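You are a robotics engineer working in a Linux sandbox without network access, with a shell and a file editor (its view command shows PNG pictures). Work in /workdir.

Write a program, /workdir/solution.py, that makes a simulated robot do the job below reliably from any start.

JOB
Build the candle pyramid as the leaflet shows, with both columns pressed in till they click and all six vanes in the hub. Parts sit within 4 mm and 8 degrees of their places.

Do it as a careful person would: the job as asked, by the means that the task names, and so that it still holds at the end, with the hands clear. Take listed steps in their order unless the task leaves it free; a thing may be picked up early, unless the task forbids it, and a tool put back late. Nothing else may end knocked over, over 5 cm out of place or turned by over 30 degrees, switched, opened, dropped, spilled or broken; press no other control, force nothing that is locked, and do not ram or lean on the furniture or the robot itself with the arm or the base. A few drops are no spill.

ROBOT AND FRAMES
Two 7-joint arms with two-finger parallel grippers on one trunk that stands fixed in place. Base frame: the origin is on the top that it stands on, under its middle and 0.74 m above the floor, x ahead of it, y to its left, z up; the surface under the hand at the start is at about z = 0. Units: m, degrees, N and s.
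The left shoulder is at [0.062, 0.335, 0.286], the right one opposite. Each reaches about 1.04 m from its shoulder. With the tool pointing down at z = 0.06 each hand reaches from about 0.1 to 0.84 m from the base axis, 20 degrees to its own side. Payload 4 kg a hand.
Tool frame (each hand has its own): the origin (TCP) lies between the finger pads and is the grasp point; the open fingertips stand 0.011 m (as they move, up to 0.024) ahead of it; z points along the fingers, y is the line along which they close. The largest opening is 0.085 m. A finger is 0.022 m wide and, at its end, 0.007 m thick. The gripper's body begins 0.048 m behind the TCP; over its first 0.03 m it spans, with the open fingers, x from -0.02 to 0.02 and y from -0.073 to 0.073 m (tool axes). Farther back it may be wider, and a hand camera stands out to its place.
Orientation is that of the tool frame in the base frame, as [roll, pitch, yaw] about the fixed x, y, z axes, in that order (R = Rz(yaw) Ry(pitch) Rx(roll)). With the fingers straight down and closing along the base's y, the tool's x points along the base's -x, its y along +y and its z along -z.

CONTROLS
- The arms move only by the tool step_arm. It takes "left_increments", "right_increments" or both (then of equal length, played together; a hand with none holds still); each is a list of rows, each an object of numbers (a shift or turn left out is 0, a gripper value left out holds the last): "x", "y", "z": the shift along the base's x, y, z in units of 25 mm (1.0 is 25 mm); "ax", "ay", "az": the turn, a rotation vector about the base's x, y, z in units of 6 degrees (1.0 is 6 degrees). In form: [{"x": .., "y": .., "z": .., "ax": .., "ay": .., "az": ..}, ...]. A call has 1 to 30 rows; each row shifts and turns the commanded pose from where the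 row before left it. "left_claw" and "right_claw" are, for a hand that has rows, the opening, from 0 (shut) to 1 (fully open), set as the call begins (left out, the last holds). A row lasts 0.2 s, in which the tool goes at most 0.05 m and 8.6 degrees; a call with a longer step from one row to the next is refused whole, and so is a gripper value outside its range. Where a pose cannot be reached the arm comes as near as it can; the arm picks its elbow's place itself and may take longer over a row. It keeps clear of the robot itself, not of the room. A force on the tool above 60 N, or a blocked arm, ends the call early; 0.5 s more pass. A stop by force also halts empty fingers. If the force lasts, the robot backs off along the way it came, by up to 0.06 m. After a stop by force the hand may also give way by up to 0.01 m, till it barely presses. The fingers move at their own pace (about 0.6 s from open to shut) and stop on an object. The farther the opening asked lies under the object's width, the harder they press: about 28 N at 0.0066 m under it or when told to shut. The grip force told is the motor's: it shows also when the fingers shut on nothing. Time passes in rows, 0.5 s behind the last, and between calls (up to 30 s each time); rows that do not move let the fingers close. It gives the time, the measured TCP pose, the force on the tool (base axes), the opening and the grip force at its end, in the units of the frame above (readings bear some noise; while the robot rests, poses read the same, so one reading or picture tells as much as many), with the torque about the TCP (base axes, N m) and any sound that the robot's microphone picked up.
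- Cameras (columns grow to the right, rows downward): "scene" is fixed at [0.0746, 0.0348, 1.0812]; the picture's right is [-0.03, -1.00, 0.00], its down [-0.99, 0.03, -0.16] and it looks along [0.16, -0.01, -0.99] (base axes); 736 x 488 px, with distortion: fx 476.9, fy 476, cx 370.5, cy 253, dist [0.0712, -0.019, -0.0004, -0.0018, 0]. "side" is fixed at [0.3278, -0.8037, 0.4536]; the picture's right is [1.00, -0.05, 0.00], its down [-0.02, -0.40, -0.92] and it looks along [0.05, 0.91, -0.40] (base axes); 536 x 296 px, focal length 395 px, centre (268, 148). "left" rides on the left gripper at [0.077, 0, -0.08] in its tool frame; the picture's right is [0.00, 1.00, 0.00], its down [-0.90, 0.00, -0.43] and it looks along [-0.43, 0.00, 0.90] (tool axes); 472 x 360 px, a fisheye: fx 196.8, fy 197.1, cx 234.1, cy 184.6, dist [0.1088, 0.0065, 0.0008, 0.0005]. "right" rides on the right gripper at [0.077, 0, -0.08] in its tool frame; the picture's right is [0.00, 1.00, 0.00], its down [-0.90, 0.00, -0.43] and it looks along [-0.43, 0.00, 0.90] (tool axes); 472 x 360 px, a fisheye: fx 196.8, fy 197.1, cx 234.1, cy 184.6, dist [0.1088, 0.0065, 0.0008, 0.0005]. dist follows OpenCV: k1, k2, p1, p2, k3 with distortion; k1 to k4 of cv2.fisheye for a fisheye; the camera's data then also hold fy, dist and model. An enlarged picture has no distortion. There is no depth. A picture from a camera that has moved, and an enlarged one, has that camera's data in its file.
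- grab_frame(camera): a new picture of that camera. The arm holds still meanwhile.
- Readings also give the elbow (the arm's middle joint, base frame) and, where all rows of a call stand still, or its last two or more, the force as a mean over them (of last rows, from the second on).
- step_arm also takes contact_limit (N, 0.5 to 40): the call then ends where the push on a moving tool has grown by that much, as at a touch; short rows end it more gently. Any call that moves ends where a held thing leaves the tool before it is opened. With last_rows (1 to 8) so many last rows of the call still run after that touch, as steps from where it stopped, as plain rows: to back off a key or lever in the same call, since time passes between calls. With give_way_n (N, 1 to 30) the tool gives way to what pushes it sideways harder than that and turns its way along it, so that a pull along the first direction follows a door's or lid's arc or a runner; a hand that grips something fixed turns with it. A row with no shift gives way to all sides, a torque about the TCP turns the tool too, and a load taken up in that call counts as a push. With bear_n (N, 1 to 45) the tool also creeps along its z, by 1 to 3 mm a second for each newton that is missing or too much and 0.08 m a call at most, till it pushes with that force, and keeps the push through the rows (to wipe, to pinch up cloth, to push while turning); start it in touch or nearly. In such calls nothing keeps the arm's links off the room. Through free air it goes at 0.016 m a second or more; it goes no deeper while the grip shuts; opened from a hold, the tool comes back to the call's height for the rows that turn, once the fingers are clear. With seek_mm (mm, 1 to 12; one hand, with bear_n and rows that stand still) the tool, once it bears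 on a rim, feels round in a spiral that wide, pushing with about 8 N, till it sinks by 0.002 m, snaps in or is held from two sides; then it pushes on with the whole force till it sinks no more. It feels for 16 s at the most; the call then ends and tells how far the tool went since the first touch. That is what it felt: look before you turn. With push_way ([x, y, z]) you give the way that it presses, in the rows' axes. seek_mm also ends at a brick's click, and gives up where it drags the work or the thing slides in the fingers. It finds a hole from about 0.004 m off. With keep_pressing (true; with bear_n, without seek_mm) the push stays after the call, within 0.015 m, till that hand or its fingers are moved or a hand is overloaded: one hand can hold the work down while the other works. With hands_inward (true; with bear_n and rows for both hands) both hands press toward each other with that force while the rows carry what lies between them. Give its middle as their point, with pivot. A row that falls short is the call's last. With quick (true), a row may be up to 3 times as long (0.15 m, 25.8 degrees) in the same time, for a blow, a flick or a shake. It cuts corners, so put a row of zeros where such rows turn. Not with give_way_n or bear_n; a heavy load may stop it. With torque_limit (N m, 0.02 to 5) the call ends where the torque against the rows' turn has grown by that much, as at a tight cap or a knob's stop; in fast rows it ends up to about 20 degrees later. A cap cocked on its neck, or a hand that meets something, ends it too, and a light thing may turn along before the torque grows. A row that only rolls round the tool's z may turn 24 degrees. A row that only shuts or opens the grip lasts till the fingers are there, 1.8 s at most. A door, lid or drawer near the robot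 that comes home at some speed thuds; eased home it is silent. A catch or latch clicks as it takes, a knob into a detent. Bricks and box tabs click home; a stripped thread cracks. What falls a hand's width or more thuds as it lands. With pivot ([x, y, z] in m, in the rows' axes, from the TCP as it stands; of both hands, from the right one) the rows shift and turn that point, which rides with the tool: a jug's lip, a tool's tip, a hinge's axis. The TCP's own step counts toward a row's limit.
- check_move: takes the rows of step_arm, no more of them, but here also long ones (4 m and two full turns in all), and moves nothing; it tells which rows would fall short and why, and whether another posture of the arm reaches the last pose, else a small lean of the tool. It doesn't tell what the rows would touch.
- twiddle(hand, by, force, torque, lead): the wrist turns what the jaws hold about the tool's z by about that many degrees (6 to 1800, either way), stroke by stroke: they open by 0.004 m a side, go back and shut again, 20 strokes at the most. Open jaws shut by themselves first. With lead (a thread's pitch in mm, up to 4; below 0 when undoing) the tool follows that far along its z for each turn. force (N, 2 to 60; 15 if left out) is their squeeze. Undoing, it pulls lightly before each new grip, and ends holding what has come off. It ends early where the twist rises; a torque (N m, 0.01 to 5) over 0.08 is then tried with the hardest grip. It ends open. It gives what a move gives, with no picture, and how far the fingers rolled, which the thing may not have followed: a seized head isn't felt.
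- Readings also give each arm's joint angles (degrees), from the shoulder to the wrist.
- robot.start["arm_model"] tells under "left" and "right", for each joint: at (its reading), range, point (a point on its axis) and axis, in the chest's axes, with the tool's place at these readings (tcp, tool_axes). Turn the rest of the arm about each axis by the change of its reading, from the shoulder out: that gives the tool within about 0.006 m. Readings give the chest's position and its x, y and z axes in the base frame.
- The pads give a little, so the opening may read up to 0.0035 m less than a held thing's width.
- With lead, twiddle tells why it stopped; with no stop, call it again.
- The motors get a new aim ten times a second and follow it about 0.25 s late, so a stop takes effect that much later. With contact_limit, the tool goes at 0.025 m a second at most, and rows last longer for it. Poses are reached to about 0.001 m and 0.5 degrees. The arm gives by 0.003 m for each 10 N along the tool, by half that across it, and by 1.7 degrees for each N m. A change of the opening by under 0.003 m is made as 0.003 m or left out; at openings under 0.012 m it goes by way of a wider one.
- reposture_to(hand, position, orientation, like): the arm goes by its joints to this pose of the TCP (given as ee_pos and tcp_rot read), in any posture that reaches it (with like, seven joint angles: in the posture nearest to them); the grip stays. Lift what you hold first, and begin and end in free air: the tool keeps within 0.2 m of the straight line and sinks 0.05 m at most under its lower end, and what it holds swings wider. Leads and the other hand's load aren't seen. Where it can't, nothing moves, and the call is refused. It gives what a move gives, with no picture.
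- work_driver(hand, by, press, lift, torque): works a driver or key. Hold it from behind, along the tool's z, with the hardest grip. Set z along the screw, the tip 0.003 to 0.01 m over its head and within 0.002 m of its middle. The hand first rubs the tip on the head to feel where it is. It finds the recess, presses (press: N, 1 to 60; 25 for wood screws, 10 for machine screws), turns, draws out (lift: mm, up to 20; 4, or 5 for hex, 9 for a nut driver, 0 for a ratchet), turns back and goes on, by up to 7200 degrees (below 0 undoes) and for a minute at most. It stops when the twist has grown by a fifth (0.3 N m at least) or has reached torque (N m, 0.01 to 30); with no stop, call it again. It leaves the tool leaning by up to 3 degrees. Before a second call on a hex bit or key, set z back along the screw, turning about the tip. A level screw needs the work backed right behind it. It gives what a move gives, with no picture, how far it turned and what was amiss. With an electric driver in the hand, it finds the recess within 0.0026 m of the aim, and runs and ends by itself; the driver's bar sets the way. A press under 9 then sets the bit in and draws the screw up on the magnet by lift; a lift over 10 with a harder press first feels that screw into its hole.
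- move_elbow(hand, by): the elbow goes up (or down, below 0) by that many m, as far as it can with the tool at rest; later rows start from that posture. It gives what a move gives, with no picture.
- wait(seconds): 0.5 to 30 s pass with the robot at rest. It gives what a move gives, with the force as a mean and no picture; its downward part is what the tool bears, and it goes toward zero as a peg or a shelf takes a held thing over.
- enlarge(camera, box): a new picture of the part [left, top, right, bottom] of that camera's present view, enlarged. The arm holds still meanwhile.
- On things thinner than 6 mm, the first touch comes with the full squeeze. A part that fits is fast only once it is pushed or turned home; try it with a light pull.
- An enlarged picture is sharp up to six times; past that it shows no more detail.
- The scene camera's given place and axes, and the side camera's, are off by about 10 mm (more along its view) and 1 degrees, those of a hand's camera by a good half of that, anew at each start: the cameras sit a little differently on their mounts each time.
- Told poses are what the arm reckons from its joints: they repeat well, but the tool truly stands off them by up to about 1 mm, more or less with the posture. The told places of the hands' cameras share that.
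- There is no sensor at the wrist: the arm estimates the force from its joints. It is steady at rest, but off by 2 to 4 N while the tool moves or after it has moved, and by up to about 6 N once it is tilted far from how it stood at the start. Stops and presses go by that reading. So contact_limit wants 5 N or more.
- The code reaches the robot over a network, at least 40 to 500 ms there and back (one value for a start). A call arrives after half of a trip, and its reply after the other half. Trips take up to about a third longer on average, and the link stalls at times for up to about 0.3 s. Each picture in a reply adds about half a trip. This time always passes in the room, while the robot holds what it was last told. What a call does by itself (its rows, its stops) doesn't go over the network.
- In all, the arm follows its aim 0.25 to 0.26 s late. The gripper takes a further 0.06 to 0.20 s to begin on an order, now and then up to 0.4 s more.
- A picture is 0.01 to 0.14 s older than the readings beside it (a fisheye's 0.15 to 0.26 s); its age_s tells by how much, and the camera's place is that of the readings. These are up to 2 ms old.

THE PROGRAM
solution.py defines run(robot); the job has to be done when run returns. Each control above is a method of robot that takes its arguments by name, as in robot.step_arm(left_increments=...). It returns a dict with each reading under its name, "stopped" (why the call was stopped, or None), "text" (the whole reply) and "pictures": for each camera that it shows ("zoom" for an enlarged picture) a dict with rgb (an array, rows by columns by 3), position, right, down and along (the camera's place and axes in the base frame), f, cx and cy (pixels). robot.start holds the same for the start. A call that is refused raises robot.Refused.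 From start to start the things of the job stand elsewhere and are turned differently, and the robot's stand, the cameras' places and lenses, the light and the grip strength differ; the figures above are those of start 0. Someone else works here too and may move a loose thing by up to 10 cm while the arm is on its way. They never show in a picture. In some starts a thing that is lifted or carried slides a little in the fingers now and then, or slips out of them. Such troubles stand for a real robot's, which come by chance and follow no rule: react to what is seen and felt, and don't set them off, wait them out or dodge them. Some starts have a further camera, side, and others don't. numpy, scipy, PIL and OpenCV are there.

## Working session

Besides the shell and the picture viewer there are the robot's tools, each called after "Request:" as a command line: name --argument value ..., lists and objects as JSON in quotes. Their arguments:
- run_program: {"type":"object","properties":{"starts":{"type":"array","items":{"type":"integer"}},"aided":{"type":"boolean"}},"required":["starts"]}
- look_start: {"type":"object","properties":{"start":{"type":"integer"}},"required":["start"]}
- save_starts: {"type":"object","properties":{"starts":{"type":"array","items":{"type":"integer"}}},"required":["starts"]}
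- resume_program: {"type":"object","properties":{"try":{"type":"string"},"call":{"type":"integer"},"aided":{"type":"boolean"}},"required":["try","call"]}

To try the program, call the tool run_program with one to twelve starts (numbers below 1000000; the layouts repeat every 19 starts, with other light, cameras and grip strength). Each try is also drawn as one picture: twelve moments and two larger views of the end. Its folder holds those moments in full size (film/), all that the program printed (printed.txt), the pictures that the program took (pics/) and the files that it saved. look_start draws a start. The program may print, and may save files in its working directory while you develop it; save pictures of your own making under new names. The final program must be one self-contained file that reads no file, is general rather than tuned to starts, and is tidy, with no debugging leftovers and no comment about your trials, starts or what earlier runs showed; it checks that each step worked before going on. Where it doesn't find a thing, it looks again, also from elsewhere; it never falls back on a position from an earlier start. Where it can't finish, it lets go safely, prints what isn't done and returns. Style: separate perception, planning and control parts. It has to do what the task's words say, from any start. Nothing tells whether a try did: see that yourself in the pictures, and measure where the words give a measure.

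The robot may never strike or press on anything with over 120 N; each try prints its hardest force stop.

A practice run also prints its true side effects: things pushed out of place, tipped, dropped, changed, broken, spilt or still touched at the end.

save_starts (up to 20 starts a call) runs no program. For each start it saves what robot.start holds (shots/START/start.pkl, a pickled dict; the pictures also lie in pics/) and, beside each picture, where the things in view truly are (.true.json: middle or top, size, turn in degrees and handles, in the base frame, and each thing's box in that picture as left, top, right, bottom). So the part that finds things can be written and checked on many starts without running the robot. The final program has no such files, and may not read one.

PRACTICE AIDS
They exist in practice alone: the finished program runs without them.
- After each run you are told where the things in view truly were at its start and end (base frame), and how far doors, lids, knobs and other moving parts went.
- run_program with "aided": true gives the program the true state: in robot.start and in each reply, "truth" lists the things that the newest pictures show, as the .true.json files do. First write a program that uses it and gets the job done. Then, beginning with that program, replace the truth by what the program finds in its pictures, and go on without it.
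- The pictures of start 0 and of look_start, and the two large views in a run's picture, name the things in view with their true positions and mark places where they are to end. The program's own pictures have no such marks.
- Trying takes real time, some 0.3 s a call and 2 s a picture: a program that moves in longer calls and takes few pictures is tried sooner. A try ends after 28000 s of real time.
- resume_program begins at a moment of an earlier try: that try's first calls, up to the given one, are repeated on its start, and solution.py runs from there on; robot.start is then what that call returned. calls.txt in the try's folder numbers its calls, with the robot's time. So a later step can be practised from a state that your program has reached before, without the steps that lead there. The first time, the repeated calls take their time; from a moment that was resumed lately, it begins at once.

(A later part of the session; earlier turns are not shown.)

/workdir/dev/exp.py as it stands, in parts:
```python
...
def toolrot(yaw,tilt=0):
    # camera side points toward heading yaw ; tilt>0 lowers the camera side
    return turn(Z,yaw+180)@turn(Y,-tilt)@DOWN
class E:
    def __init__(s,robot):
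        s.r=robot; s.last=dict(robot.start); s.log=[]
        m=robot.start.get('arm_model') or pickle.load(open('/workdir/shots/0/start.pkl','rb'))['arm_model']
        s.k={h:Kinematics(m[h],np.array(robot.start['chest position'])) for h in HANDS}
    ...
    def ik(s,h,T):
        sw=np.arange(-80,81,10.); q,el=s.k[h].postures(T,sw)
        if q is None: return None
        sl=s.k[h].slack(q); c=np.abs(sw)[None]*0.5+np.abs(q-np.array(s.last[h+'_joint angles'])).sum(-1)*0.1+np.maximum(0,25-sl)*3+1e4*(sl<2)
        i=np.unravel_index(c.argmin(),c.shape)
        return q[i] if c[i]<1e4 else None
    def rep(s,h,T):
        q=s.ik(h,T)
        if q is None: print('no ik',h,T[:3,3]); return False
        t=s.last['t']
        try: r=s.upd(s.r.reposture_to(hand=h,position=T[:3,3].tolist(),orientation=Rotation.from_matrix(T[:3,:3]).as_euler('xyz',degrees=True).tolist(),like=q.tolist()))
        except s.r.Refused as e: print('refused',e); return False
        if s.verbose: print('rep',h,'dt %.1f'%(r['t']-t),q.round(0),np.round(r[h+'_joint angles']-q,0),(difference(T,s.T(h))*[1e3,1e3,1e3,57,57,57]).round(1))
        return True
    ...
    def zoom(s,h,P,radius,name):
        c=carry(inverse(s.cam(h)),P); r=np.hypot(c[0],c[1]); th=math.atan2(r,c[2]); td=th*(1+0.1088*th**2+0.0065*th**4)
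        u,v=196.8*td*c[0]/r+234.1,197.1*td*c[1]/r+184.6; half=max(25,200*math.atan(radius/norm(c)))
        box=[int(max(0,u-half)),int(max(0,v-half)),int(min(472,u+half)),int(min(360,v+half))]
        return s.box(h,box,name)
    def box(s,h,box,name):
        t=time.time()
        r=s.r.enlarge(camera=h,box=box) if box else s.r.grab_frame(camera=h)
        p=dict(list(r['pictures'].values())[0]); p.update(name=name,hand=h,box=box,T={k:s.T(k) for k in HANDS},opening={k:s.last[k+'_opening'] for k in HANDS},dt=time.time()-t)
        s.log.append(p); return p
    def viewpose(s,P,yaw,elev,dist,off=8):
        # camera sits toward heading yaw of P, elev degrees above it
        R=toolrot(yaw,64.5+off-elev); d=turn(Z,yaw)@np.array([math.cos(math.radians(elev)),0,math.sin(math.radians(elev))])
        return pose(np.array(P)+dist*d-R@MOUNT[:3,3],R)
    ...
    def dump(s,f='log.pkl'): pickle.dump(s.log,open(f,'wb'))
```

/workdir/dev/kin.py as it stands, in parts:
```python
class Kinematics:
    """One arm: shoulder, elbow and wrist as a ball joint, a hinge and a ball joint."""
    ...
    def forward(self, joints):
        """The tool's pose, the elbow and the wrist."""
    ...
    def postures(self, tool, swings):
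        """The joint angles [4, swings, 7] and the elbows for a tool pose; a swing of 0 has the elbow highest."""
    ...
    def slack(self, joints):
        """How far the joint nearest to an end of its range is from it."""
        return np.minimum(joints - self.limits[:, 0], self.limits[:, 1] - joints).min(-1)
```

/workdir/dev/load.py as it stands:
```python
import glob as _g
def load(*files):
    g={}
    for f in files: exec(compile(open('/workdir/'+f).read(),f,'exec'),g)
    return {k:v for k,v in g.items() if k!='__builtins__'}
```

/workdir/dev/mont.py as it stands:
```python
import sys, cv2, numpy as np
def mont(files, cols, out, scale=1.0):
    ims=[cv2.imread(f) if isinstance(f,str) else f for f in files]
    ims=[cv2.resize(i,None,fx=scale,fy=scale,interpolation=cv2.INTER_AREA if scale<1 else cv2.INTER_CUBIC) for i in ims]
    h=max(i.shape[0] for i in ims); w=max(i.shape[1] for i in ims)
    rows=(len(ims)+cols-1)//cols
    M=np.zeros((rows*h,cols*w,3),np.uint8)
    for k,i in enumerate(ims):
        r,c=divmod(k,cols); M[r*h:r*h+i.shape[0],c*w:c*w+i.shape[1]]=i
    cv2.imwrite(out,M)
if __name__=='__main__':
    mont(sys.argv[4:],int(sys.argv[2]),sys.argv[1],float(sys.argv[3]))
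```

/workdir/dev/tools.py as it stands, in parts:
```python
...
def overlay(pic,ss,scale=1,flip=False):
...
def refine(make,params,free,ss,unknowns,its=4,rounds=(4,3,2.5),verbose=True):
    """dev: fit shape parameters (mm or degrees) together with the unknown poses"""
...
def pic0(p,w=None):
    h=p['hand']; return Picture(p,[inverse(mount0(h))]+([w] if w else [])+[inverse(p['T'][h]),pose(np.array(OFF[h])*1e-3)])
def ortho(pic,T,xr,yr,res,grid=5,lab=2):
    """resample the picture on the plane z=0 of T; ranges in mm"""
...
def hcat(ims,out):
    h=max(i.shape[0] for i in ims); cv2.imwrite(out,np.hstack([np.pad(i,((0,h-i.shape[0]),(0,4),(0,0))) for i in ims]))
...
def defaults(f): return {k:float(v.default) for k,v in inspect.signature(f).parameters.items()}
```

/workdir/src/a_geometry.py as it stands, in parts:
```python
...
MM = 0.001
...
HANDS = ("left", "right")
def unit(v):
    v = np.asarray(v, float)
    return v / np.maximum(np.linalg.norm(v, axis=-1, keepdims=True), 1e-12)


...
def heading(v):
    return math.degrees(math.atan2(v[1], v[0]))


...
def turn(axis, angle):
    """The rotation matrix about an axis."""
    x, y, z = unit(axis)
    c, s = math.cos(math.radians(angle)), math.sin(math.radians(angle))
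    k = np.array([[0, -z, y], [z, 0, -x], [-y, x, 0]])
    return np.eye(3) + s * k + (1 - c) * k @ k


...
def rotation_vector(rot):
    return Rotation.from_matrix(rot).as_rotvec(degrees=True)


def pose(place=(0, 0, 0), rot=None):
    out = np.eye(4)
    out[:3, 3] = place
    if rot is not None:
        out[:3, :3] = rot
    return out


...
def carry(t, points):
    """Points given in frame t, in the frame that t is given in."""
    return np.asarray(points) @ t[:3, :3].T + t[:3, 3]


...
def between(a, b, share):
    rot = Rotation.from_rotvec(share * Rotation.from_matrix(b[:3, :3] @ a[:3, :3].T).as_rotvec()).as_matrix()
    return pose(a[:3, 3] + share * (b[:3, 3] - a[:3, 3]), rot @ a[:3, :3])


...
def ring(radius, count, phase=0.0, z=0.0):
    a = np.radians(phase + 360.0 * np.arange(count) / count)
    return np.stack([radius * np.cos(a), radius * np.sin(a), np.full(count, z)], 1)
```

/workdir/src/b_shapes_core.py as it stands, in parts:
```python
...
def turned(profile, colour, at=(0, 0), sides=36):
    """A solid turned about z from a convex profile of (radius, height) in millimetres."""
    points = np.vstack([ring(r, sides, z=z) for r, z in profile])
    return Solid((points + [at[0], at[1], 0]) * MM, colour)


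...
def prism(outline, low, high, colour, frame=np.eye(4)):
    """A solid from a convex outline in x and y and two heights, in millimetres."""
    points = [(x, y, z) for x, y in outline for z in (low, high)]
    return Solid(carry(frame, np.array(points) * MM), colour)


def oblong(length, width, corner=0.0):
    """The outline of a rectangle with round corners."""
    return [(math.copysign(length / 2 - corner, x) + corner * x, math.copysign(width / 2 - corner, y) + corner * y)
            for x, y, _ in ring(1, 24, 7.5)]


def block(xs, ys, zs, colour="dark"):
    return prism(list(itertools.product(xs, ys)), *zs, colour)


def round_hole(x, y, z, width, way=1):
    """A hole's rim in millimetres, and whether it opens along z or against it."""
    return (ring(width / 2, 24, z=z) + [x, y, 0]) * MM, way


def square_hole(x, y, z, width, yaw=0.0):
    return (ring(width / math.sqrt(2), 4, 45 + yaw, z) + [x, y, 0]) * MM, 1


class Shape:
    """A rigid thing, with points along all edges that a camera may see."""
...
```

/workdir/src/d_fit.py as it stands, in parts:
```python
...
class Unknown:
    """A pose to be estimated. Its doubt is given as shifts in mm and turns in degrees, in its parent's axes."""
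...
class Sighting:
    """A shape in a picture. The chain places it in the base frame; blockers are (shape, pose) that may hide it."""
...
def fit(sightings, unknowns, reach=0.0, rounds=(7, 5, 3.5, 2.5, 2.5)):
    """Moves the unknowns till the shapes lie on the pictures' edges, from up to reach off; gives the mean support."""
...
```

View /workdir/view/a.png

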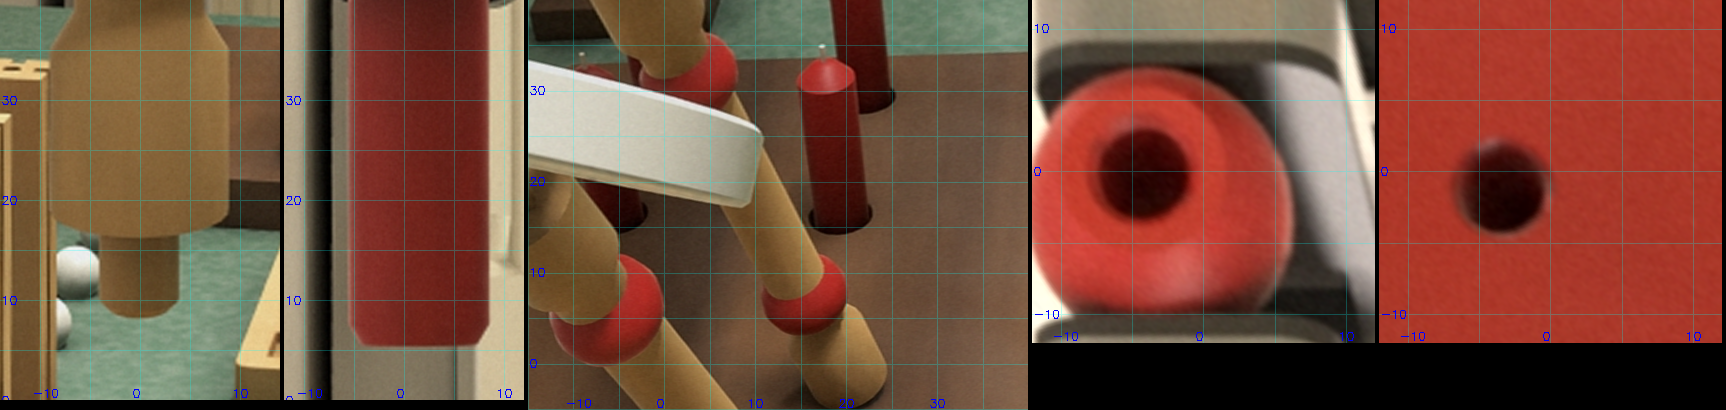

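View /workdir/view/b.png

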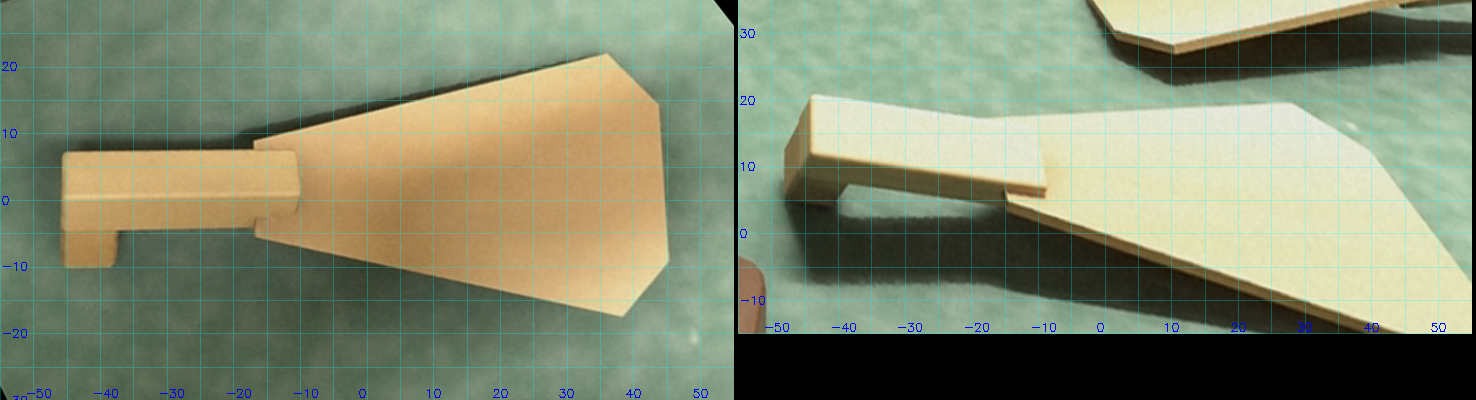

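```bash
cd /workdir/dev && cat > v5.py <<'E'
from load import load
globals().update(load('src/a_geometry.py','src/b_shapes_core.py','src/d_fit.py','dev/tools.py'))
L=pickle.load(open('/workdir/runs/006_start0/log.pkl','rb'))
W=[Unknown(np.eye(4),0.3,0.04) for p in L]
P=[pic0(p,w) for p,w in zip(L,W)]
def vane(sw=8,sh=8,sb=4,sl=32,pw=7.6,pl=11,x0=25,w0=7.2,x1=80,w1=20,x2=88,w2=12,th=1.6,pitch=30,bz=4,rise=0):
    return Shape('vane',[block((-sb,sl),(-sw/2,sw/2),(0,sh),'wood'),block((-pw/2,pw/2),(-pw/2,pw/2),(-pl,0),'wood'),
       prism([(x,s*w) for x,w in((x0,w0),(x1,w1),(x2,w2)) for s in(1,-1)],-th/2,th/2,'wood',pose([0,0,bz*MM],turn(Y,-rise)@turn(X,pitch)))])
pr=defaults(vane); sh=vane(**pr)
def search(idx,c,yaws):
    best=None
    for yaw in yaws:
      for roll in(-25,-38):
        R=turn(Z,yaw)@turn(Y,6)@turn(X,roll); T=pose(np.array(c)-R@[0.042,0,0.003],R)
        u=Unknown(T,8,15); ss=[Sighting(P[i],sh,[u]) for i in idx]; fit(ss,[u],0.015); s=fit(ss,[u],0.004,(10,7,5,3))
        if best is None or s>best[0]: best=(s,u,ss)
    print(idx,best[0],Rotation.from_matrix(best[1].value[:3,:3]).as_euler('xyz',degrees=True)); return best[1:]
u1,s1=search([4,5,6,7],[.201,.16,.007],[-102]); u2,s2=search([0,2],[.322,.165,.007],range(20,50,8)); u3,s3=search([3],[.48,.16,.007],range(-120,-59,10))
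ss=s1+s2; U=[u1,u2]+W[:8]
refine(vane,pr,list(pr),ss,U,its=5,rounds=(8,5)); sh=refine(vane,pr,list(pr),ss,U,its=5)
for u in(u1,u2): print(Rotation.from_matrix(u.value[:3,:3]).as_euler('xyz',degrees=True),u.value[:3,3],[carry(u.value,s.corners)[:,2].min()*1e3 for s in sh.solids])
print((sh.corners.max(0)-sh.corners.min(0))*1e3)
mont([overlay(P[i],ss,1,True) for i in(0,2,5,6)],4,'../view/a.png',0.8)
def hub(R=27.6,h=22,hr=18,hw=9): return Shape('hub',[turned([(R,0),(R,h)],'red',sides=48)],[square_hole(x,y,h,hw,60*k) for k,(x,y,_) in enumerate(ring(hr,6))])
def bar(l=152,w=24,h=10,c=6,hx=64,hw=7,mw=8): return Shape('bar',[prism(oblong(l,w,c),0,h,'wood')],[round_hole(0,0,h,mw),round_hole(hx,0,h,hw),round_hole(-hx,0,h,hw)])
def rack(l=190,w=70,h=16,c=6,hx=70,hy=18,hw=9): return Shape('rack',[prism(oblong(l,w,c),0,h,'brown')],[square_hole(a*hx,b*hy,h,hw) for a in(-1,0,1) for b in(-1,1)])
out=[]
for f,idx,T in((hub,[9,11],pose([.135,-.126,0],turn(Z,92))),(bar,[13,14],pose([.484,.008,0],turn(Z,-94))),(rack,[12],pose([.34,.245,0],turn(Z,0)))):
    pr=defaults(f); sh=f(**pr); u=Unknown(T,[5,5,.3],[.05,.05,5]); ss=[Sighting(P[i],sh,[u]) for i in idx]; U=[u]+[W[i] for i in idx]
    fit(ss,U,0.02); refine(f,pr,list(pr),ss,U,its=6,rounds=(9,6)); refine(f,pr,list(pr),ss,U,its=4); print(u.value[:3,3],heading(u.value[:3,0]))
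    out+=[overlay(P[i],ss,1,True) for i in idx[-1:]]
out.append(ortho(P[16],pose([.38,-.22,.019]),(-110,110),(-130,130),0.5,10,2))
hcat(out,'../view/b.png')
E
python3 v5.py
```

```text
[4, 5, 6, 7] 0.6481907627755763 [ -36.372    8.082 -102.398]
[0, 2] 0.8330874586175582 [-30.581  10.991  31.874]
[3] 0.6316515986566125 [-28.838   7.677 -87.138]
vane support 0.89 sw=7.85(0.04) sh=9.13(0.11) sb=3.81(0.11) sl=30.06(0.12) pw=7.21(0.07) pl=12.84(0.16) x0=24.45(0.14) w0=7.13(0.05) x1=80.66(0.20) w1=20.11(0.06) x2=88.70(0.19) w2=12.06(0.14) th=0.25(0.12) pitch=29.36(0.23) bz=4.92(0.17) rise=-0.05(0.27)
vane support 0.89 sw=7.84(0.04) sh=9.19(0.12) sb=3.86(0.12) sl=30.03(0.13) pw=7.29(0.08) pl=12.66(0.18) x0=24.43(0.15) w0=7.14(0.05) x1=80.64(0.21) w1=20.12(0.06) x2=88.68(0.20) w2=12.06(0.14) th=0.32(0.13) pitch=29.63(0.24) bz=4.92(0.18) rise=0.00(0.29)
[ -38.269    8.271 -102.44 ] [0.209 0.201 0.012] [np.float64(5.328324046475463), np.float64(-0.5392080676896553), np.float64(1.1232619786036655)]
[-29.971  10.123  32.045] [0.297 0.135 0.013] [np.float64(5.630755718425462), np.float64(-0.3885608505854541), np.float64(1.2164297871782563)]
[92.534 35.136 27.66 ]
hub support 0.68 R=27.90(0.05) h=21.97(0.06) hr=18.03(0.04) hw=8.94(0.05)
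hub support 0.73 R=27.93(0.05) h=21.91(0.07) hr=18.06(0.05) hw=8.80(0.05)
[ 0.134 -0.126  0.   ] 90.86581737379886
bar support 0.89 l=152.07(0.32) w=23.42(0.09) h=10.14(0.11) c=7.98(0.32) hx=64.13(0.16) hw=6.92(0.17) mw=7.56(0.23)
bar support 0.90 l=152.08(0.33) w=23.32(0.10) h=10.25(0.12) c=7.94(0.34) hx=64.11(0.16) hw=6.92(0.18) mw=7.55(0.25)
[0.484 0.008 0.   ] -93.82325730996975
rack support 0.54 l=193.92(0.91) w=74.11(0.29) h=7.00(0.66) c=2.08(0.88) hx=74.61(0.26) hy=21.28(0.16) hw=10.06(0.20)
rack support 0.79 l=194.72(0.90) w=74.73(0.32) h=2.50(0.65) c=1.49(0.91) hx=75.20(0.25) hy=21.43(0.17) hw=10.10(0.20)
[ 0.345  0.231 -0.   ] -0.06734397902698219
```

View /workdir/view/a.png

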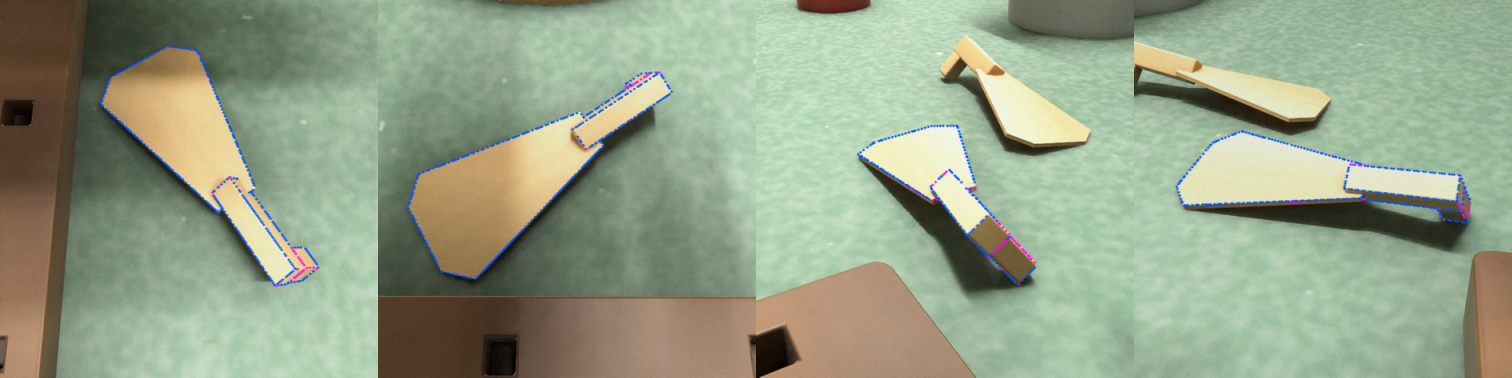

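View /workdir/view/b.png

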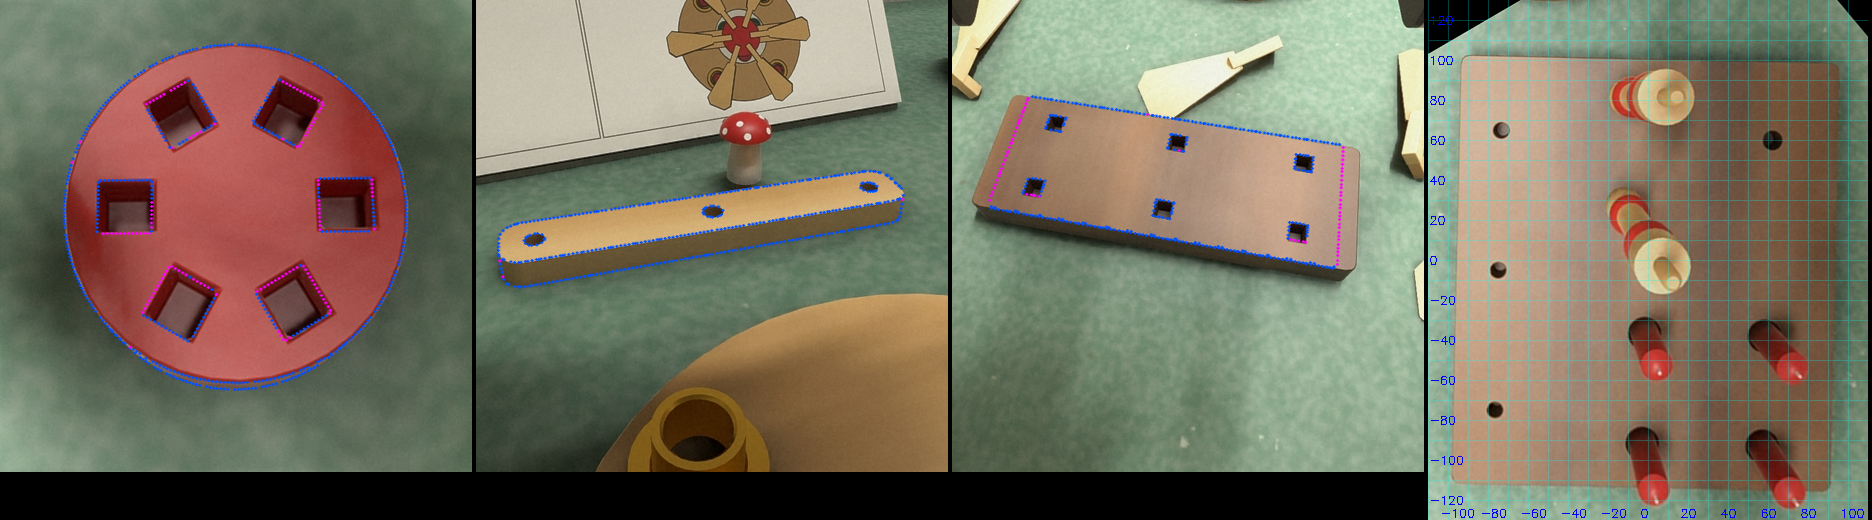

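```bash
cd /workdir && cat > dev/e4.py <<'E'
def run(robot):
    t0=time.time()
    e=E(robot); e.verbose=False
    tr=robot.start['truth']; tr=tr['things'] if isinstance(tr,dict) else tr
    B=np.array([t['centre'] for t in tr if 'base' in t['name']][0]); yb=B[1]
    moves=[]
    def ik(h,T):
        sw=np.arange(-40,41,10.); q,el=e.k[h].postures(T,sw)
        if q is None: return None
        sl=e.k[h].slack(q); c=np.abs(sw)[None]*0.5+np.maximum(0,25-sl)*3+1e4*(sl<2)+100*(np.abs(q[...,2])>90)+100*(np.abs(q[...,4])>90)
        i=np.unravel_index(c.argmin(),c.shape)
        return q[i] if c[i]<1e4 else None
    e.ik=ik
    def go(h,T):
        a=(np.array(e.last[h+'_joint angles']),e.T(h),e.last['t']); r=e.go(h,T,still=1)
        moves.append((h,*a,np.array(e.last[h+'_joint angles']),e.T(h),e.last['t']))
    def tiles(h,name):
        for x in (90,228):
            for y in (0,115): e.box(h,[x,y,x+150,y+130],name)
    for h,s in (('left',1),('right',-1)):
        T=e.T(h); go(h,pose([min(T[0,3],0.45),T[1,3],0.38],T[:3,:3]))
    for h,s in (('left',1),('right',-1)) if e.T('left')[1,3]<yb+0.24 else (('right',-1),('left',1)):
        e.rep(h,pose([0.38,yb+s*0.24,0.38],toolrot(180-s*10)))
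    for h in HANDS: tiles(h,'A')
    for h,s in (('left',1),('right',-1)):
        go(h,pose([0.30,yb+s*0.17,0.38],toolrot(s*90)))
    for h in HANDS: tiles(h,'B')
    e.box('scene',None,'scene') if 0 else None
    for h,s in (('left',1),('right',-1)):
        o='right' if s==1 else 'left'
        if s==1: go(o,pose([0.36,yb-0.33,0.36],toolrot(-90)))
        go(h,e.viewpose(B,s*100,50,0.38)); e.zoom(h,B,0.11,'C')
        go(h,e.viewpose(B,s*10,80,0.36)); e.zoom(h,B,0.11,'C')
        if s==1: go(h,pose([0.36,yb+0.33,0.36],toolrot(90)))
    e.dump(); pickle.dump((moves,robot.start['arm_model']),open('moves.pkl','wb')); print('real',t0,time.time()-t0)
E
cat src/a_geometry.py dev/kin.py dev/exp.py dev/e4.py > solution.py
```

```text
(no output)
```

Request:
run_program --starts '[0,1,2,3]' --aided true

```text
start 0: the program ran to its end; ended at 28 s after 32 calls; force stops 0; side effects: none; picture: runs/008_start0/film.png
truly, at the start (base frame, m): round pyramid base middle [0.332, 0.002, 0.015], turned -89.0 degrees; red column knob middle [0.159, -0.2, 0.009], turned 133.0 degrees; red column knob middle [0.101, -0.243, 0.009], turned 70.0 degrees; white turntable middle [0.57, -0.209, 0.095], turned -176.0 degrees; small toadstool middle [0.509, -0.014, 0.018], turned -162.0 degrees; small fir tree middle [0.218, -0.131, 0.027], turned -27.0 degrees; small fir tree middle [0.204, -0.3, 0.027], turned -117.0 degrees; red candle middle [0.379, -0.257, 0.034], turned -91.0 degrees; red candle middle [0.378, -0.312, 0.034], turned -91.0 degrees; red candle middle [0.439, -0.258, 0.034], turned -91.0 degrees; red candle middle [0.438, -0.313, 0.034], turned -91.0 degrees; cross bar middle [0.484, 0.008, 0.005], turned -94.0 degrees; red vane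 hub middle [0.135, -0.126, 0.011], turned 92.0 degrees; wooden vane middle [0.423, 0.416, 0.006], turned 151.0 degrees; wooden vane middle [0.16, 0.268, 0.006], turned 5.0 degrees; wooden vane middle [0.201, 0.16, 0.007], turned -102.0 degrees
truly, at the end (base frame, m): round pyramid base middle [0.332, 0.002, 0.015], turned -89.0 degrees; red column knob middle [0.159, -0.2, 0.009], turned 133.0 degrees; red column knob middle [0.101, -0.243, 0.009], turned 70.0 degrees; white turntable middle [0.57, -0.209, 0.095], turned -176.0 degrees; small toadstool middle [0.509, -0.014, 0.018], turned -162.0 degrees; small fir tree middle [0.218, -0.131, 0.027], turned -27.0 degrees; small fir tree middle [0.204, -0.3, 0.027], turned -117.0 degrees; red candle middle [0.379, -0.257, 0.034], turned -91.0 degrees; red candle middle [0.378, -0.312, 0.034], turned -91.0 degrees; red candle middle [0.439, -0.258, 0.034], turned -91.0 degrees; red candle middle [0.438, -0.313, 0.034], turned -91.0 degrees; cross bar middle [0.484, 0.008, 0.005], turned -94.0 degrees; red vane hub middle [0.135, -0.126, 0.011], turned 92.0 degrees; wooden vane middle [0.423, 0.416, 0.006], turned 151.0 degrees; wooden vane middle [0.16, 0.268, 0.006], turned 5.0 degrees; wooden vane middle [0.201, 0.16, 0.007], turned -102.0 degrees
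  >> None ['right hand out of reach, approached as far as the arm can: row 2 (row 2: joint 6, 7 at its end (1 is at the shoulder); short by 0.016 m and 0.0 degrees)']
  >> stopped in row 3 (left hand): the arm was blocked; the commanded pose is now the measured one ['the left forearm leant on something, up to 34 N', 'stopped in row 3 (left hand): the arm was blocked; the commanded pose is now the measured one']
  >> None ['left hand out of reach, approached as far as the arm can: row 4 (row 4: joint 1, 6, 7 at its end (1 is at the shoulder); short by 0.01 m and 5.0 degrees)', 'the left forearm leant on something, up to 9 N']
  >> None ['left hand out of reach, approached as far as the arm can: row 2 (row 2: joint 6, 7 at its end (1 is at the shoulder); short by 0.039 m and 4.0 degrees)']
  >> None ['right hand out of reach, approached as far as the arm can: row 6 (row 6: joint 1, 7 at its end (1 is at the shoulder); short by 0.012 m and 8.0 degrees)']
real 1798797627.4543939 24.246171474456787

start 1: the program ran to its end; ended at 40 s after 32 calls; force stops 0; side effects: none; picture: runs/008_start1/film.png
truly, at the start (base frame, m): round pyramid base middle [0.261, 0.06, 0.015], turned 8.0 degrees; red column knob middle [0.222, -0.312, 0.009], turned 175.0 degrees; red column knob middle [0.178, -0.287, 0.009], turned -173.0 degrees; white turntable middle [0.571, -0.196, 0.095], turned 169.0 degrees; small toadstool middle [0.572, -0.106, 0.018], turned 120.0 degrees; small fir tree middle [0.506, -0.306, 0.027], turned -4.0 degrees; small fir tree middle [0.461, -0.021, 0.027], turned 104.0 degrees; red candle middle [0.376, -0.208, 0.034], turned -94.0 degrees; red candle middle [0.373, -0.263, 0.034], turned -94.0 degrees; red candle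 middle [0.436, -0.212, 0.034], turned -94.0 degrees; red candle middle [0.432, -0.267, 0.034], turned -94.0 degrees; cross bar middle [0.445, 0.106, 0.005], turned 117.0 degrees; red vane hub middle [0.117, -0.124, 0.011], turned -42.0 degrees; wooden vane middle [0.28, 0.332, 0.021], turned 90.0 degrees; wooden vane middle [0.263, 0.434, 0.006], turned -17.0 degrees; wooden vane middle [0.413, 0.401, 0.007], turned 33.0 degrees
truly, at the end (base frame, m): round pyramid base middle [0.261, 0.06, 0.015], turned 8.0 degrees; red column knob middle [0.222, -0.312, 0.009], turned 175.0 degrees; red column knob middle [0.178, -0.287, 0.009], turned -173.0 degrees; white turntable middle [0.571, -0.196, 0.095], turned 169.0 degrees; small toadstool middle [0.572, -0.106, 0.018], turned 120.0 degrees; small fir tree middle [0.506, -0.306, 0.027], turned -4.0 degrees; small fir tree middle [0.461, -0.021, 0.027], turned 104.0 degrees; red candle middle [0.376, -0.208, 0.034], turned -94.0 degrees; red candle middle [0.373, -0.263, 0.034], turned -94.0 degrees; red candle middle [0.436, -0.212, 0.034], turned -94.0 degrees; red candle middle [0.432, -0.267, 0.034], turned -94.0 degrees; cross bar middle [0.445, 0.106, 0.005], turned 117.0 degrees; red vane hub middle [0.117, -0.124, 0.011], turned -42.0 degrees; wooden vane middle [0.28, 0.332, 0.021], turned 90.0 degrees; wooden vane middle [0.263, 0.434, 0.006], turned -17.0 degrees; wooden vane middle [0.413, 0.401, 0.007], turned 33.0 degrees
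  >> None ['right hand out of reach, approached as far as the arm can: row 3 (row 3: joint 6, 7 at its end (1 is at the shoulder); short by 0.016 m and 0.0 degrees)']
  >> None ['right hand out of reach, approached as far as the arm can: row 8 (row 8: joint 6, 7 at its end (1 is at the shoulder); short by 0.012 m and 8.0 degrees)']
real 1798797625.9896138 29.704229593276978

start 2: the program ran to its end; ended at 44 s after 32 calls; force stops 0; side effects: none; picture: runs/008_start2/film.png
truly, at the start (base frame, m): round pyramid base middle [0.312, -0.099, 0.015], turned -89.0 degrees; red column knob middle [0.583, -0.329, 0.009], turned -41.0 degrees; red column knob middle [0.109, -0.273, 0.009], turned 102.0 degrees; white turntable middle [0.447, -0.251, 0.099], turned -90.0 degrees; small toadstool middle [0.246, -0.36, 0.018], turned -178.0 degrees; small fir tree middle [0.211, -0.283, 0.027], turned 80.0 degrees; small fir tree middle [0.331, -0.457, 0.027], turned 93.0 degrees; red candle middle [0.384, -0.349, 0.034], turned -90.0 degrees; red candle middle [0.384, -0.404, 0.034], turned -90.0 degrees; red candle middle [0.444, -0.349, 0.034], turned -90.0 degrees; red candle middle [0.444, -0.404, 0.034], turned -90.0 degrees; cross bar middle [0.5, 0.056, 0.005], turned -86.0 degrees; red vane hub middle [0.151, 0.124, 0.011], turned -95.0 degrees; wooden vane middle [0.214, 0.23, 0.007], turned 153.0 degrees; wooden vane middle [0.393, 0.047, 0.006], turned 163.0 degrees; wooden vane middle [0.384, 0.311, 0.007], turned 174.0 degrees
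truly, at the end (base frame, m): round pyramid base middle [0.312, -0.099, 0.015], turned -89.0 degrees; red column knob middle [0.583, -0.329, 0.009], turned -41.0 degrees; red column knob middle [0.109, -0.273, 0.009], turned 102.0 degrees; white turntable middle [0.447, -0.251, 0.099], turned -90.0 degrees; small toadstool middle [0.246, -0.36, 0.018], turned -178.0 degrees; small fir tree middle [0.211, -0.283, 0.027], turned 80.0 degrees; small fir tree middle [0.331, -0.457, 0.027], turned 93.0 degrees; red candle middle [0.384, -0.349, 0.034], turned -90.0 degrees; red candle middle [0.384, -0.404, 0.034], turned -90.0 degrees; red candle middle [0.444, -0.349, 0.034], turned -90.0 degrees; red candle middle [0.444, -0.404, 0.034], turned -90.0 degrees; cross bar middle [0.5, 0.056, 0.005], turned -86.0 degrees; red vane hub middle [0.151, 0.124, 0.011], turned -95.0 degrees; wooden vane middle [0.214, 0.23, 0.007], turned 153.0 degrees; wooden vane middle [0.393, 0.047, 0.006], turned 163.0 degrees; wooden vane middle [0.384, 0.311, 0.007], turned 174.0 degrees
  >> stopped in row 3 (left hand): the arm was blocked (forearm on something outside); the commanded pose is now the measured one ['the left forearm leant on something, up to 144 N', 'hardest press of base, trunk or arm so far: 132 N', 'stopped in row 3 (left hand): the arm was blocked (forearm on something outside); the commanded pose is now the measured one']
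  >> None ['left hand out of reach, approached as far as the arm can: row 4 (row 4: joint 6, 7 at its end (1 is at the shoulder); short by 0.008 m and 4.0 degrees)', 'the left forearm leant on something, up to 14 N', 'hardest press of base, trunk or arm so far: 132 N']
  >> stopped in row 5 (left hand): the arm was blocked (forearm on something outside); the commanded pose is now the measured one ['left hand out of reach, approached as far as the arm can: row 5 (row 5: joint 6, 7 at its end (1 is at the shoulder); short by 0.011 m and 1.0 degrees)', 'the left forearm leant on something, up to 45 N', 'hardest press of base, trunk or arm so far: 132 N', 'stopped in row 5 (left hand): the arm was blocked (forearm on something outside); the commanded pose is now the measured one']
  >> None ['the left forearm leant on something, up to 14 N', 'hardest press of base, trunk or arm so far: 132 N']
  >> None ['the left forearm leant on something, up to 14 N', 'hardest press of base, trunk or arm so far: 132 N']
real 1798797626.737761 33.94903492927551

start 3: the program ran to its end; ended at 40 s after 32 calls; force stops 0; side effects: none; picture: runs/008_start3/film.png
truly, at the start (base frame, m): round pyramid base middle [0.341, 0.024, 0.015], turned -90.0 degrees; red column knob middle [0.027, -0.15, 0.009], turned -6.0 degrees; red column knob middle [0.182, -0.306, 0.009], turned 60.0 degrees; white turntable middle [0.452, -0.143, 0.099], turned -90.0 degrees; small toadstool middle [0.206, 0.064, 0.018], turned 47.0 degrees; small fir tree middle [0.513, -0.313, 0.027], turned -26.0 degrees; small fir tree middle [0.264, -0.329, 0.027], turned -148.0 degrees; red candle middle [0.39, -0.241, 0.034], turned -90.0 degrees; red candle middle [0.39, -0.296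, 0.034], turned -90.0 degrees; red candle middle [0.45, -0.241, 0.034], turned -90.0 degrees; red candle middle [0.45, -0.296, 0.034], turned -90.0 degrees; cross bar middle [0.482, 0.041, 0.005], turned 77.0 degrees; red vane hub middle [0.613, -0.164, 0.011], turned 143.0 degrees; wooden vane middle [0.124, 0.048, 0.006], turned -77.0 degrees; wooden vane middle [0.272, 0.178, 0.021], turned -90.0 degrees; wooden vane middle [0.342, 0.303, 0.021], turned 90.0 degrees
truly, at the end (base frame, m): round pyramid base middle [0.341, 0.024, 0.015], turned -90.0 degrees; red column knob middle [0.027, -0.15, 0.009], turned -6.0 degrees; red column knob middle [0.182, -0.306, 0.009], turned 60.0 degrees; white turntable middle [0.452, -0.143, 0.099], turned -90.0 degrees; small toadstool middle [0.206, 0.064, 0.018], turned 47.0 degrees; small fir tree middle [0.513, -0.313, 0.027], turned -26.0 degrees; small fir tree middle [0.264, -0.329, 0.027], turned -148.0 degrees; red candle middle [0.39, -0.241, 0.034], turned -90.0 degrees; red candle middle [0.39, -0.296, 0.034], turned -90.0 degrees; red candle middle [0.45, -0.241, 0.034], turned -90.0 degrees; red candle middle [0.45, -0.296, 0.034], turned -90.0 degrees; cross bar middle [0.482, 0.041, 0.005], turned 77.0 degrees; red vane hub middle [0.613, -0.164, 0.011], turned 143.0 degrees; wooden vane middle [0.124, 0.048, 0.006], turned -77.0 degrees; wooden vane middle [0.272, 0.178, 0.021], turned -90.0 degrees; wooden vane middle [0.342, 0.303, 0.021], turned 90.0 degrees
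  >> stopped in row 5 (left hand): the arm was blocked (upper arm on something outside); the commanded pose is now the measured one ['the left upper arm leant on something, up to 65 N', 'hardest press of base, trunk or arm so far: 60 N', 'stopped in row 5 (left hand): the arm was blocked (upper arm on something outside); the commanded pose is now the measured one']
  >> None ['hardest press of base, trunk or arm so far: 60 N']
  >> None ['right hand out of reach, approached as far as the arm can: row 3 (row 3: joint 6, 7 at its end (1 is at the shoulder); short by 0.044 m and 0.0 degrees)', 'hardest press of base, trunk or arm so far: 60 N']
  >> stopped in row 2 (left hand): the arm was blocked (upper arm on something outside); the commanded pose is now the measured one ['the left upper arm leant on something, up to 21 N', 'hardest press of base, trunk or arm so far: 60 N', 'stopped in row 2 (left hand): the arm was blocked (upper arm on something outside); the commanded pose is now the measured one']
  >> stopped in row 3 (left hand): the arm was blocked (upper arm on something outside); the commanded pose is now the measured one ['the left upper arm leant on something, up to 33 N', 'hardest press of base, trunk or arm so far: 60 N', 'stopped in row 3 (left hand): the arm was blocked (upper arm on something outside); the commanded pose is now the measured one']
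  >> stopped in row 2 (left hand): the arm was blocked (upper arm on something outside); the commanded pose is now the measured one ['the left upper arm leant on something, up to 48 N', 'hardest press of base, trunk or arm so far: 60 N', 'stopped in row 2 (left hand): the arm was blocked (upper arm on something outside); the commanded pose is now the measured one']
  >> None ['the left upper arm leant on something, up to 8 N', 'hardest press of base, trunk or arm so far: 60 N']
  >> None ['right hand out of reach, approached as far as the arm can: row 5 (row 5: joint 1, 7 at its end (1 is at the shoulder); short by 0.007 m and 4.0 degrees)', 'the left upper arm leant on something, up to 15 N', 'hardest press of base, trunk or arm so far: 60 N']
real 1798797626.9057393 31.23757290840149
```

```bash
cd /workdir/dev && cat > k1.py <<'E'
from load import load
globals().update(load('src/a_geometry.py','dev/kin.py'))
import pickle
np.set_printoptions(precision=0,suppress=True,linewidth=200)
def jac(k,q):
    T=k.forward(q)[0]; J=np.zeros((6,7))
    for i in range(7):
        d=np.array(q,float); d[i]+=0.01; T2=k.forward(d)[0]
        J[:3,i]=(T2[:3,3]-T[:3,3])/np.radians(0.01); J[3:,i]=rotation_vector(T2[:3,:3]@T[:3,:3].T)/0.01
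    return T,J
def follow(k,q,T1,n=40):
    T0=k.forward(q)[0]; q=np.array(q,float)
    for s in np.linspace(0,1,n)[1:]:
        G=between(T0,T1,s)
        for _ in range(2):
            T,J=jac(k,q); e=np.r_[G[:3,3]-T[:3,3],np.radians(rotation_vector(G[:3,:3]@T[:3,:3].T))]
            q+=np.degrees(np.linalg.pinv(J)@e)
    return q
def swing(k,q):
    T,el,w=k.forward(q); way=unit(w-k.shoulder); up=unit(Z-way[2]*way); d=el-k.shoulder
    return math.degrees(math.atan2(d@np.cross(way,up),d@up))
if __name__=='__main__':
  for st in range(3):
    mv,m=pickle.load(open(f'../runs/008_start{st}/moves.pkl','rb'))
    K={h:Kinematics(m[h],np.array([0,0,.2858])) for h in HANDS}
    for h,q0,T0,t0,q1,T1,t1 in mv:
        k=K[h]; qp=follow(k,q0,T1)
        print(st,h[0],q0,'->',q1,'pinv',qp,'swing %.0f %.0f pinv %.0f'%(swing(k,q0),swing(k,q1),swing(k,qp)),'dt %.1f'%(t1-t0))
E
python3 k1.py
```

```text
0 l [ 22.  38. -22.  53.  13.  91. 141.] -> [ 23.  26. -24.  61.  11.  94. 135.] pinv [ 24.  25. -24.  62.  10.  94. 136.] swing -16 -14 pinv -13 dt 1.4
0 r [118. -32.  72. 102.  30.  89. 130.] -> [117. -30.  69.  95.  28.  96. 132.] pinv [120. -29.  71.  93.  27.  96. 132.] swing 49 50 pinv 48 dt 1.2
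0 l [120. -20.  81.  92.  20.  91. 150.] -> [152. -47.  53.  98.  38. 110. 176.] pinv [140. -33.  62.  96.  29.  99. 193.] swing -33 -81 pinv -55 dt 4.7
0 r [122. -21.  82.  92.  20.  91. 150.] -> [152. -46.  53.  98.  38. 109. 175.] pinv [141. -33.  62.  97.  29.  99. 192.] swing 33 79 pinv 55 dt 3.0
0 r [152. -46.  53.  98.  38. 109. 175.] -> [147. -55.  45. 100.  41. 117. 175.] pinv [144. -51.  48.  99.  39. 114. 180.] swing 79 97 pinv 90 dt 2.7
0 l [152. -47.  53.  98.  38. 110. 176.] -> [149. -51.  52. 106.  41. 101. 171.] pinv [150. -49.  52. 105.  40. 101. 170.] swing -81 -83 pinv -82 dt 1.1
0 l [149. -51.  52. 106.  41. 101. 171.] -> [174. -64.  47. 104.  52. 117. 175.] pinv [165. -53.  57. 103.  47. 105. 187.] swing -83 -104 pinv -84 dt 1.7
0 l [174. -64.  47. 104.  52. 117. 175.] -> [167. -63.  46. 105.  50. 117. 175.] pinv [168. -63.  45. 104.  49. 119. 173.] swing -104 -104 pinv -105 dt 1.2
0 r [147. -55.  45. 100.  41. 117. 175.] -> [145. -65.  48. 126.  54.  85. 154.] pinv [146. -65.  47. 125.  54.  85. 154.] swing 96 99 pinv 99 dt 1.7
0 r [145. -65.  48. 126.  54.  85. 154.] -> [175. -76.  44. 113.  62. 113. 175.] pinv [166. -64.  55. 112.  56.  98. 185.] swing 99 116 pinv 96 dt 2.0
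1 l [ -7.  16. -38.  92.  10.  75. 148.] -> [ -7.  14. -38.  80.   8.  89. 149.] pinv [ -7.  13. -38.  81.   8.  89. 149.] swing -12 -12 pinv -11 dt 1.2
1 r [-36.  36. -78.  86.  35.  86. 137.] -> [-39.  30. -83.  79.  30.  96. 140.] pinv [-41.  28. -85.  81.  28.  96. 141.] swing 45 43 pinv 42 dt 1.1
1 l [-105.  -20.  -81.   91.  -20.   92. -146.] -> [-53. -15. -56.  98. -12.  90. -92.] pinv [-54. -17. -55. 100. -14.  91. -90.] swing 33 23 pinv 27 dt 3.5
1 r [-31.  16. -73.  86.  15.  89. 148.] -> [ -13.   43. -114.   90.   40.  106.  175.] pinv [ -29.   23. -101.   91.   22.   93.  198.] swing 23 71 pinv 38 dt 3.0
1 r [ -13.   43. -114.   90.   40.  106.  175.] -> [ -26.   56. -129.   96.   46.  117.  176.] pinv [ -34.   50. -127.   97.   41.  112.  182.] swing 71 95 pinv 85 dt 1.8
1 l [-53. -15. -56.  98. -12.  90. -92.] -> [-45. -22. -32. 133. -36.  72. -71.] pinv [-46. -23. -32. 134. -36.  72. -71.] swing 22 22 pinv 24 dt 1.6
1 l [-45. -22. -32. 133. -36.  72. -71.] -> [ -58.  -16. -100.  106.  -10.   67.  -49.] pinv [-53. -15. -99. 108.  -9.  66. -53.] swing 22 22 pinv 21 dt 3.2
1 l [ -58.  -16. -100.  106.  -10.   67.  -49.] -> [-55.   0. -43.  97.   0.  83. -78.] pinv [-62.  -2. -50.  98.  -1.  83. -77.] swing 22 0 pinv 2 dt 3.1
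1 r [ -25.   56. -129.   96.   46.  117.  176.] -> [ -22.   55. -127.  127.   55.   75.  140.] pinv [ -24.   55. -131.  129.   52.   77.  138.] swing 95 82 pinv 84 dt 1.7
1 r [ -22.   55. -127.  127.   55.   75.  140.] -> [  20.   74. -130.  105.   67.  118.  176.] pinv [   6.   58. -117.  107.   56.   97.  188.] swing 82 111 pinv 84 dt 2.4
2 l [ 40.  46.   4.  41.  -3.  93. 143.] -> [ 45.  34.   2.  45.  -1. 100. 136.] pinv [ 46.  34.   4.  45.  -2. 100. 137.] swing 3 2 pinv 3 dt 1.5
2 r [ -21.   13.   21.   84.   -5.   84. -138.] -> [ -21.   13.   22.   79.   -5.   89. -138.] pinv [ -21.   13.   21.   79.   -5.   89. -138.] swing -6 -7 pinv -7 dt 1.4
2 l [-18.  17. -65.  83.  15.  89. 144.] -> [  -6.   41. -108.   86.   40.  105.  175.] pinv [-16.  21. -90.  87.  21.  92. 197.] swing -22 -66 pinv -33 dt 8.4
2 r [-111.  -20.  -82.   91.  -20.   92. -140.] -> [-58. -16. -51. 100. -13.  91. -81.] pinv [-59. -19. -50. 101. -15.  91. -79.] swing -32 -24 pinv -28 dt 3.1
2 r [-58. -16. -51. 100. -13.  91. -81.] -> [-62.   2. -45.  95.   2.  83. -73.] pinv [-64.   1. -46.  96.   0.  83. -72.] swing -24 2 pinv 1 dt 6.9
2 l [  -6.   41. -108.   86.   40.  105.  175.] -> [  -9.   44. -111.   94.   44.   96.  169.] pinv [ -13.   42. -113.   96.   41.   96.  170.] swing -66 -69 pinv -66 dt 1.4
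2 l [  -9.   44. -111.   94.   44.   96.  169.] -> [  13.   63. -123.   90.   62.  118.  176.] pinv [   3.   48. -109.   92.   49.  102.  188.] swing -69 -98 pinv -74 dt 2.4
2 l [  13.   63. -123.   90.   62.  118.  176.] -> [  -6.   59. -126.   96.   53.  116.  174.] pinv [  -5.   62. -132.   97.   52.  122.  169.] swing -98 -95 pinv -104 dt 2.4
2 r [-62.   2. -45.  95.   2.  83. -73.] -> [-60. -12. -42. 127. -33.  69. -67.] pinv [-59. -13. -42. 128. -33.  69. -67.] swing 2 -13 pinv -14 dt 2.3
2 r [-60. -12. -42. 127. -33.  69. -67.] -> [-14.  14. -75. 107.  23.  68. -79.] pinv [ -66.  -10. -106.  109.   -4.   63.  -48.] swing -13 19 pinv -13 dt 4.1
```

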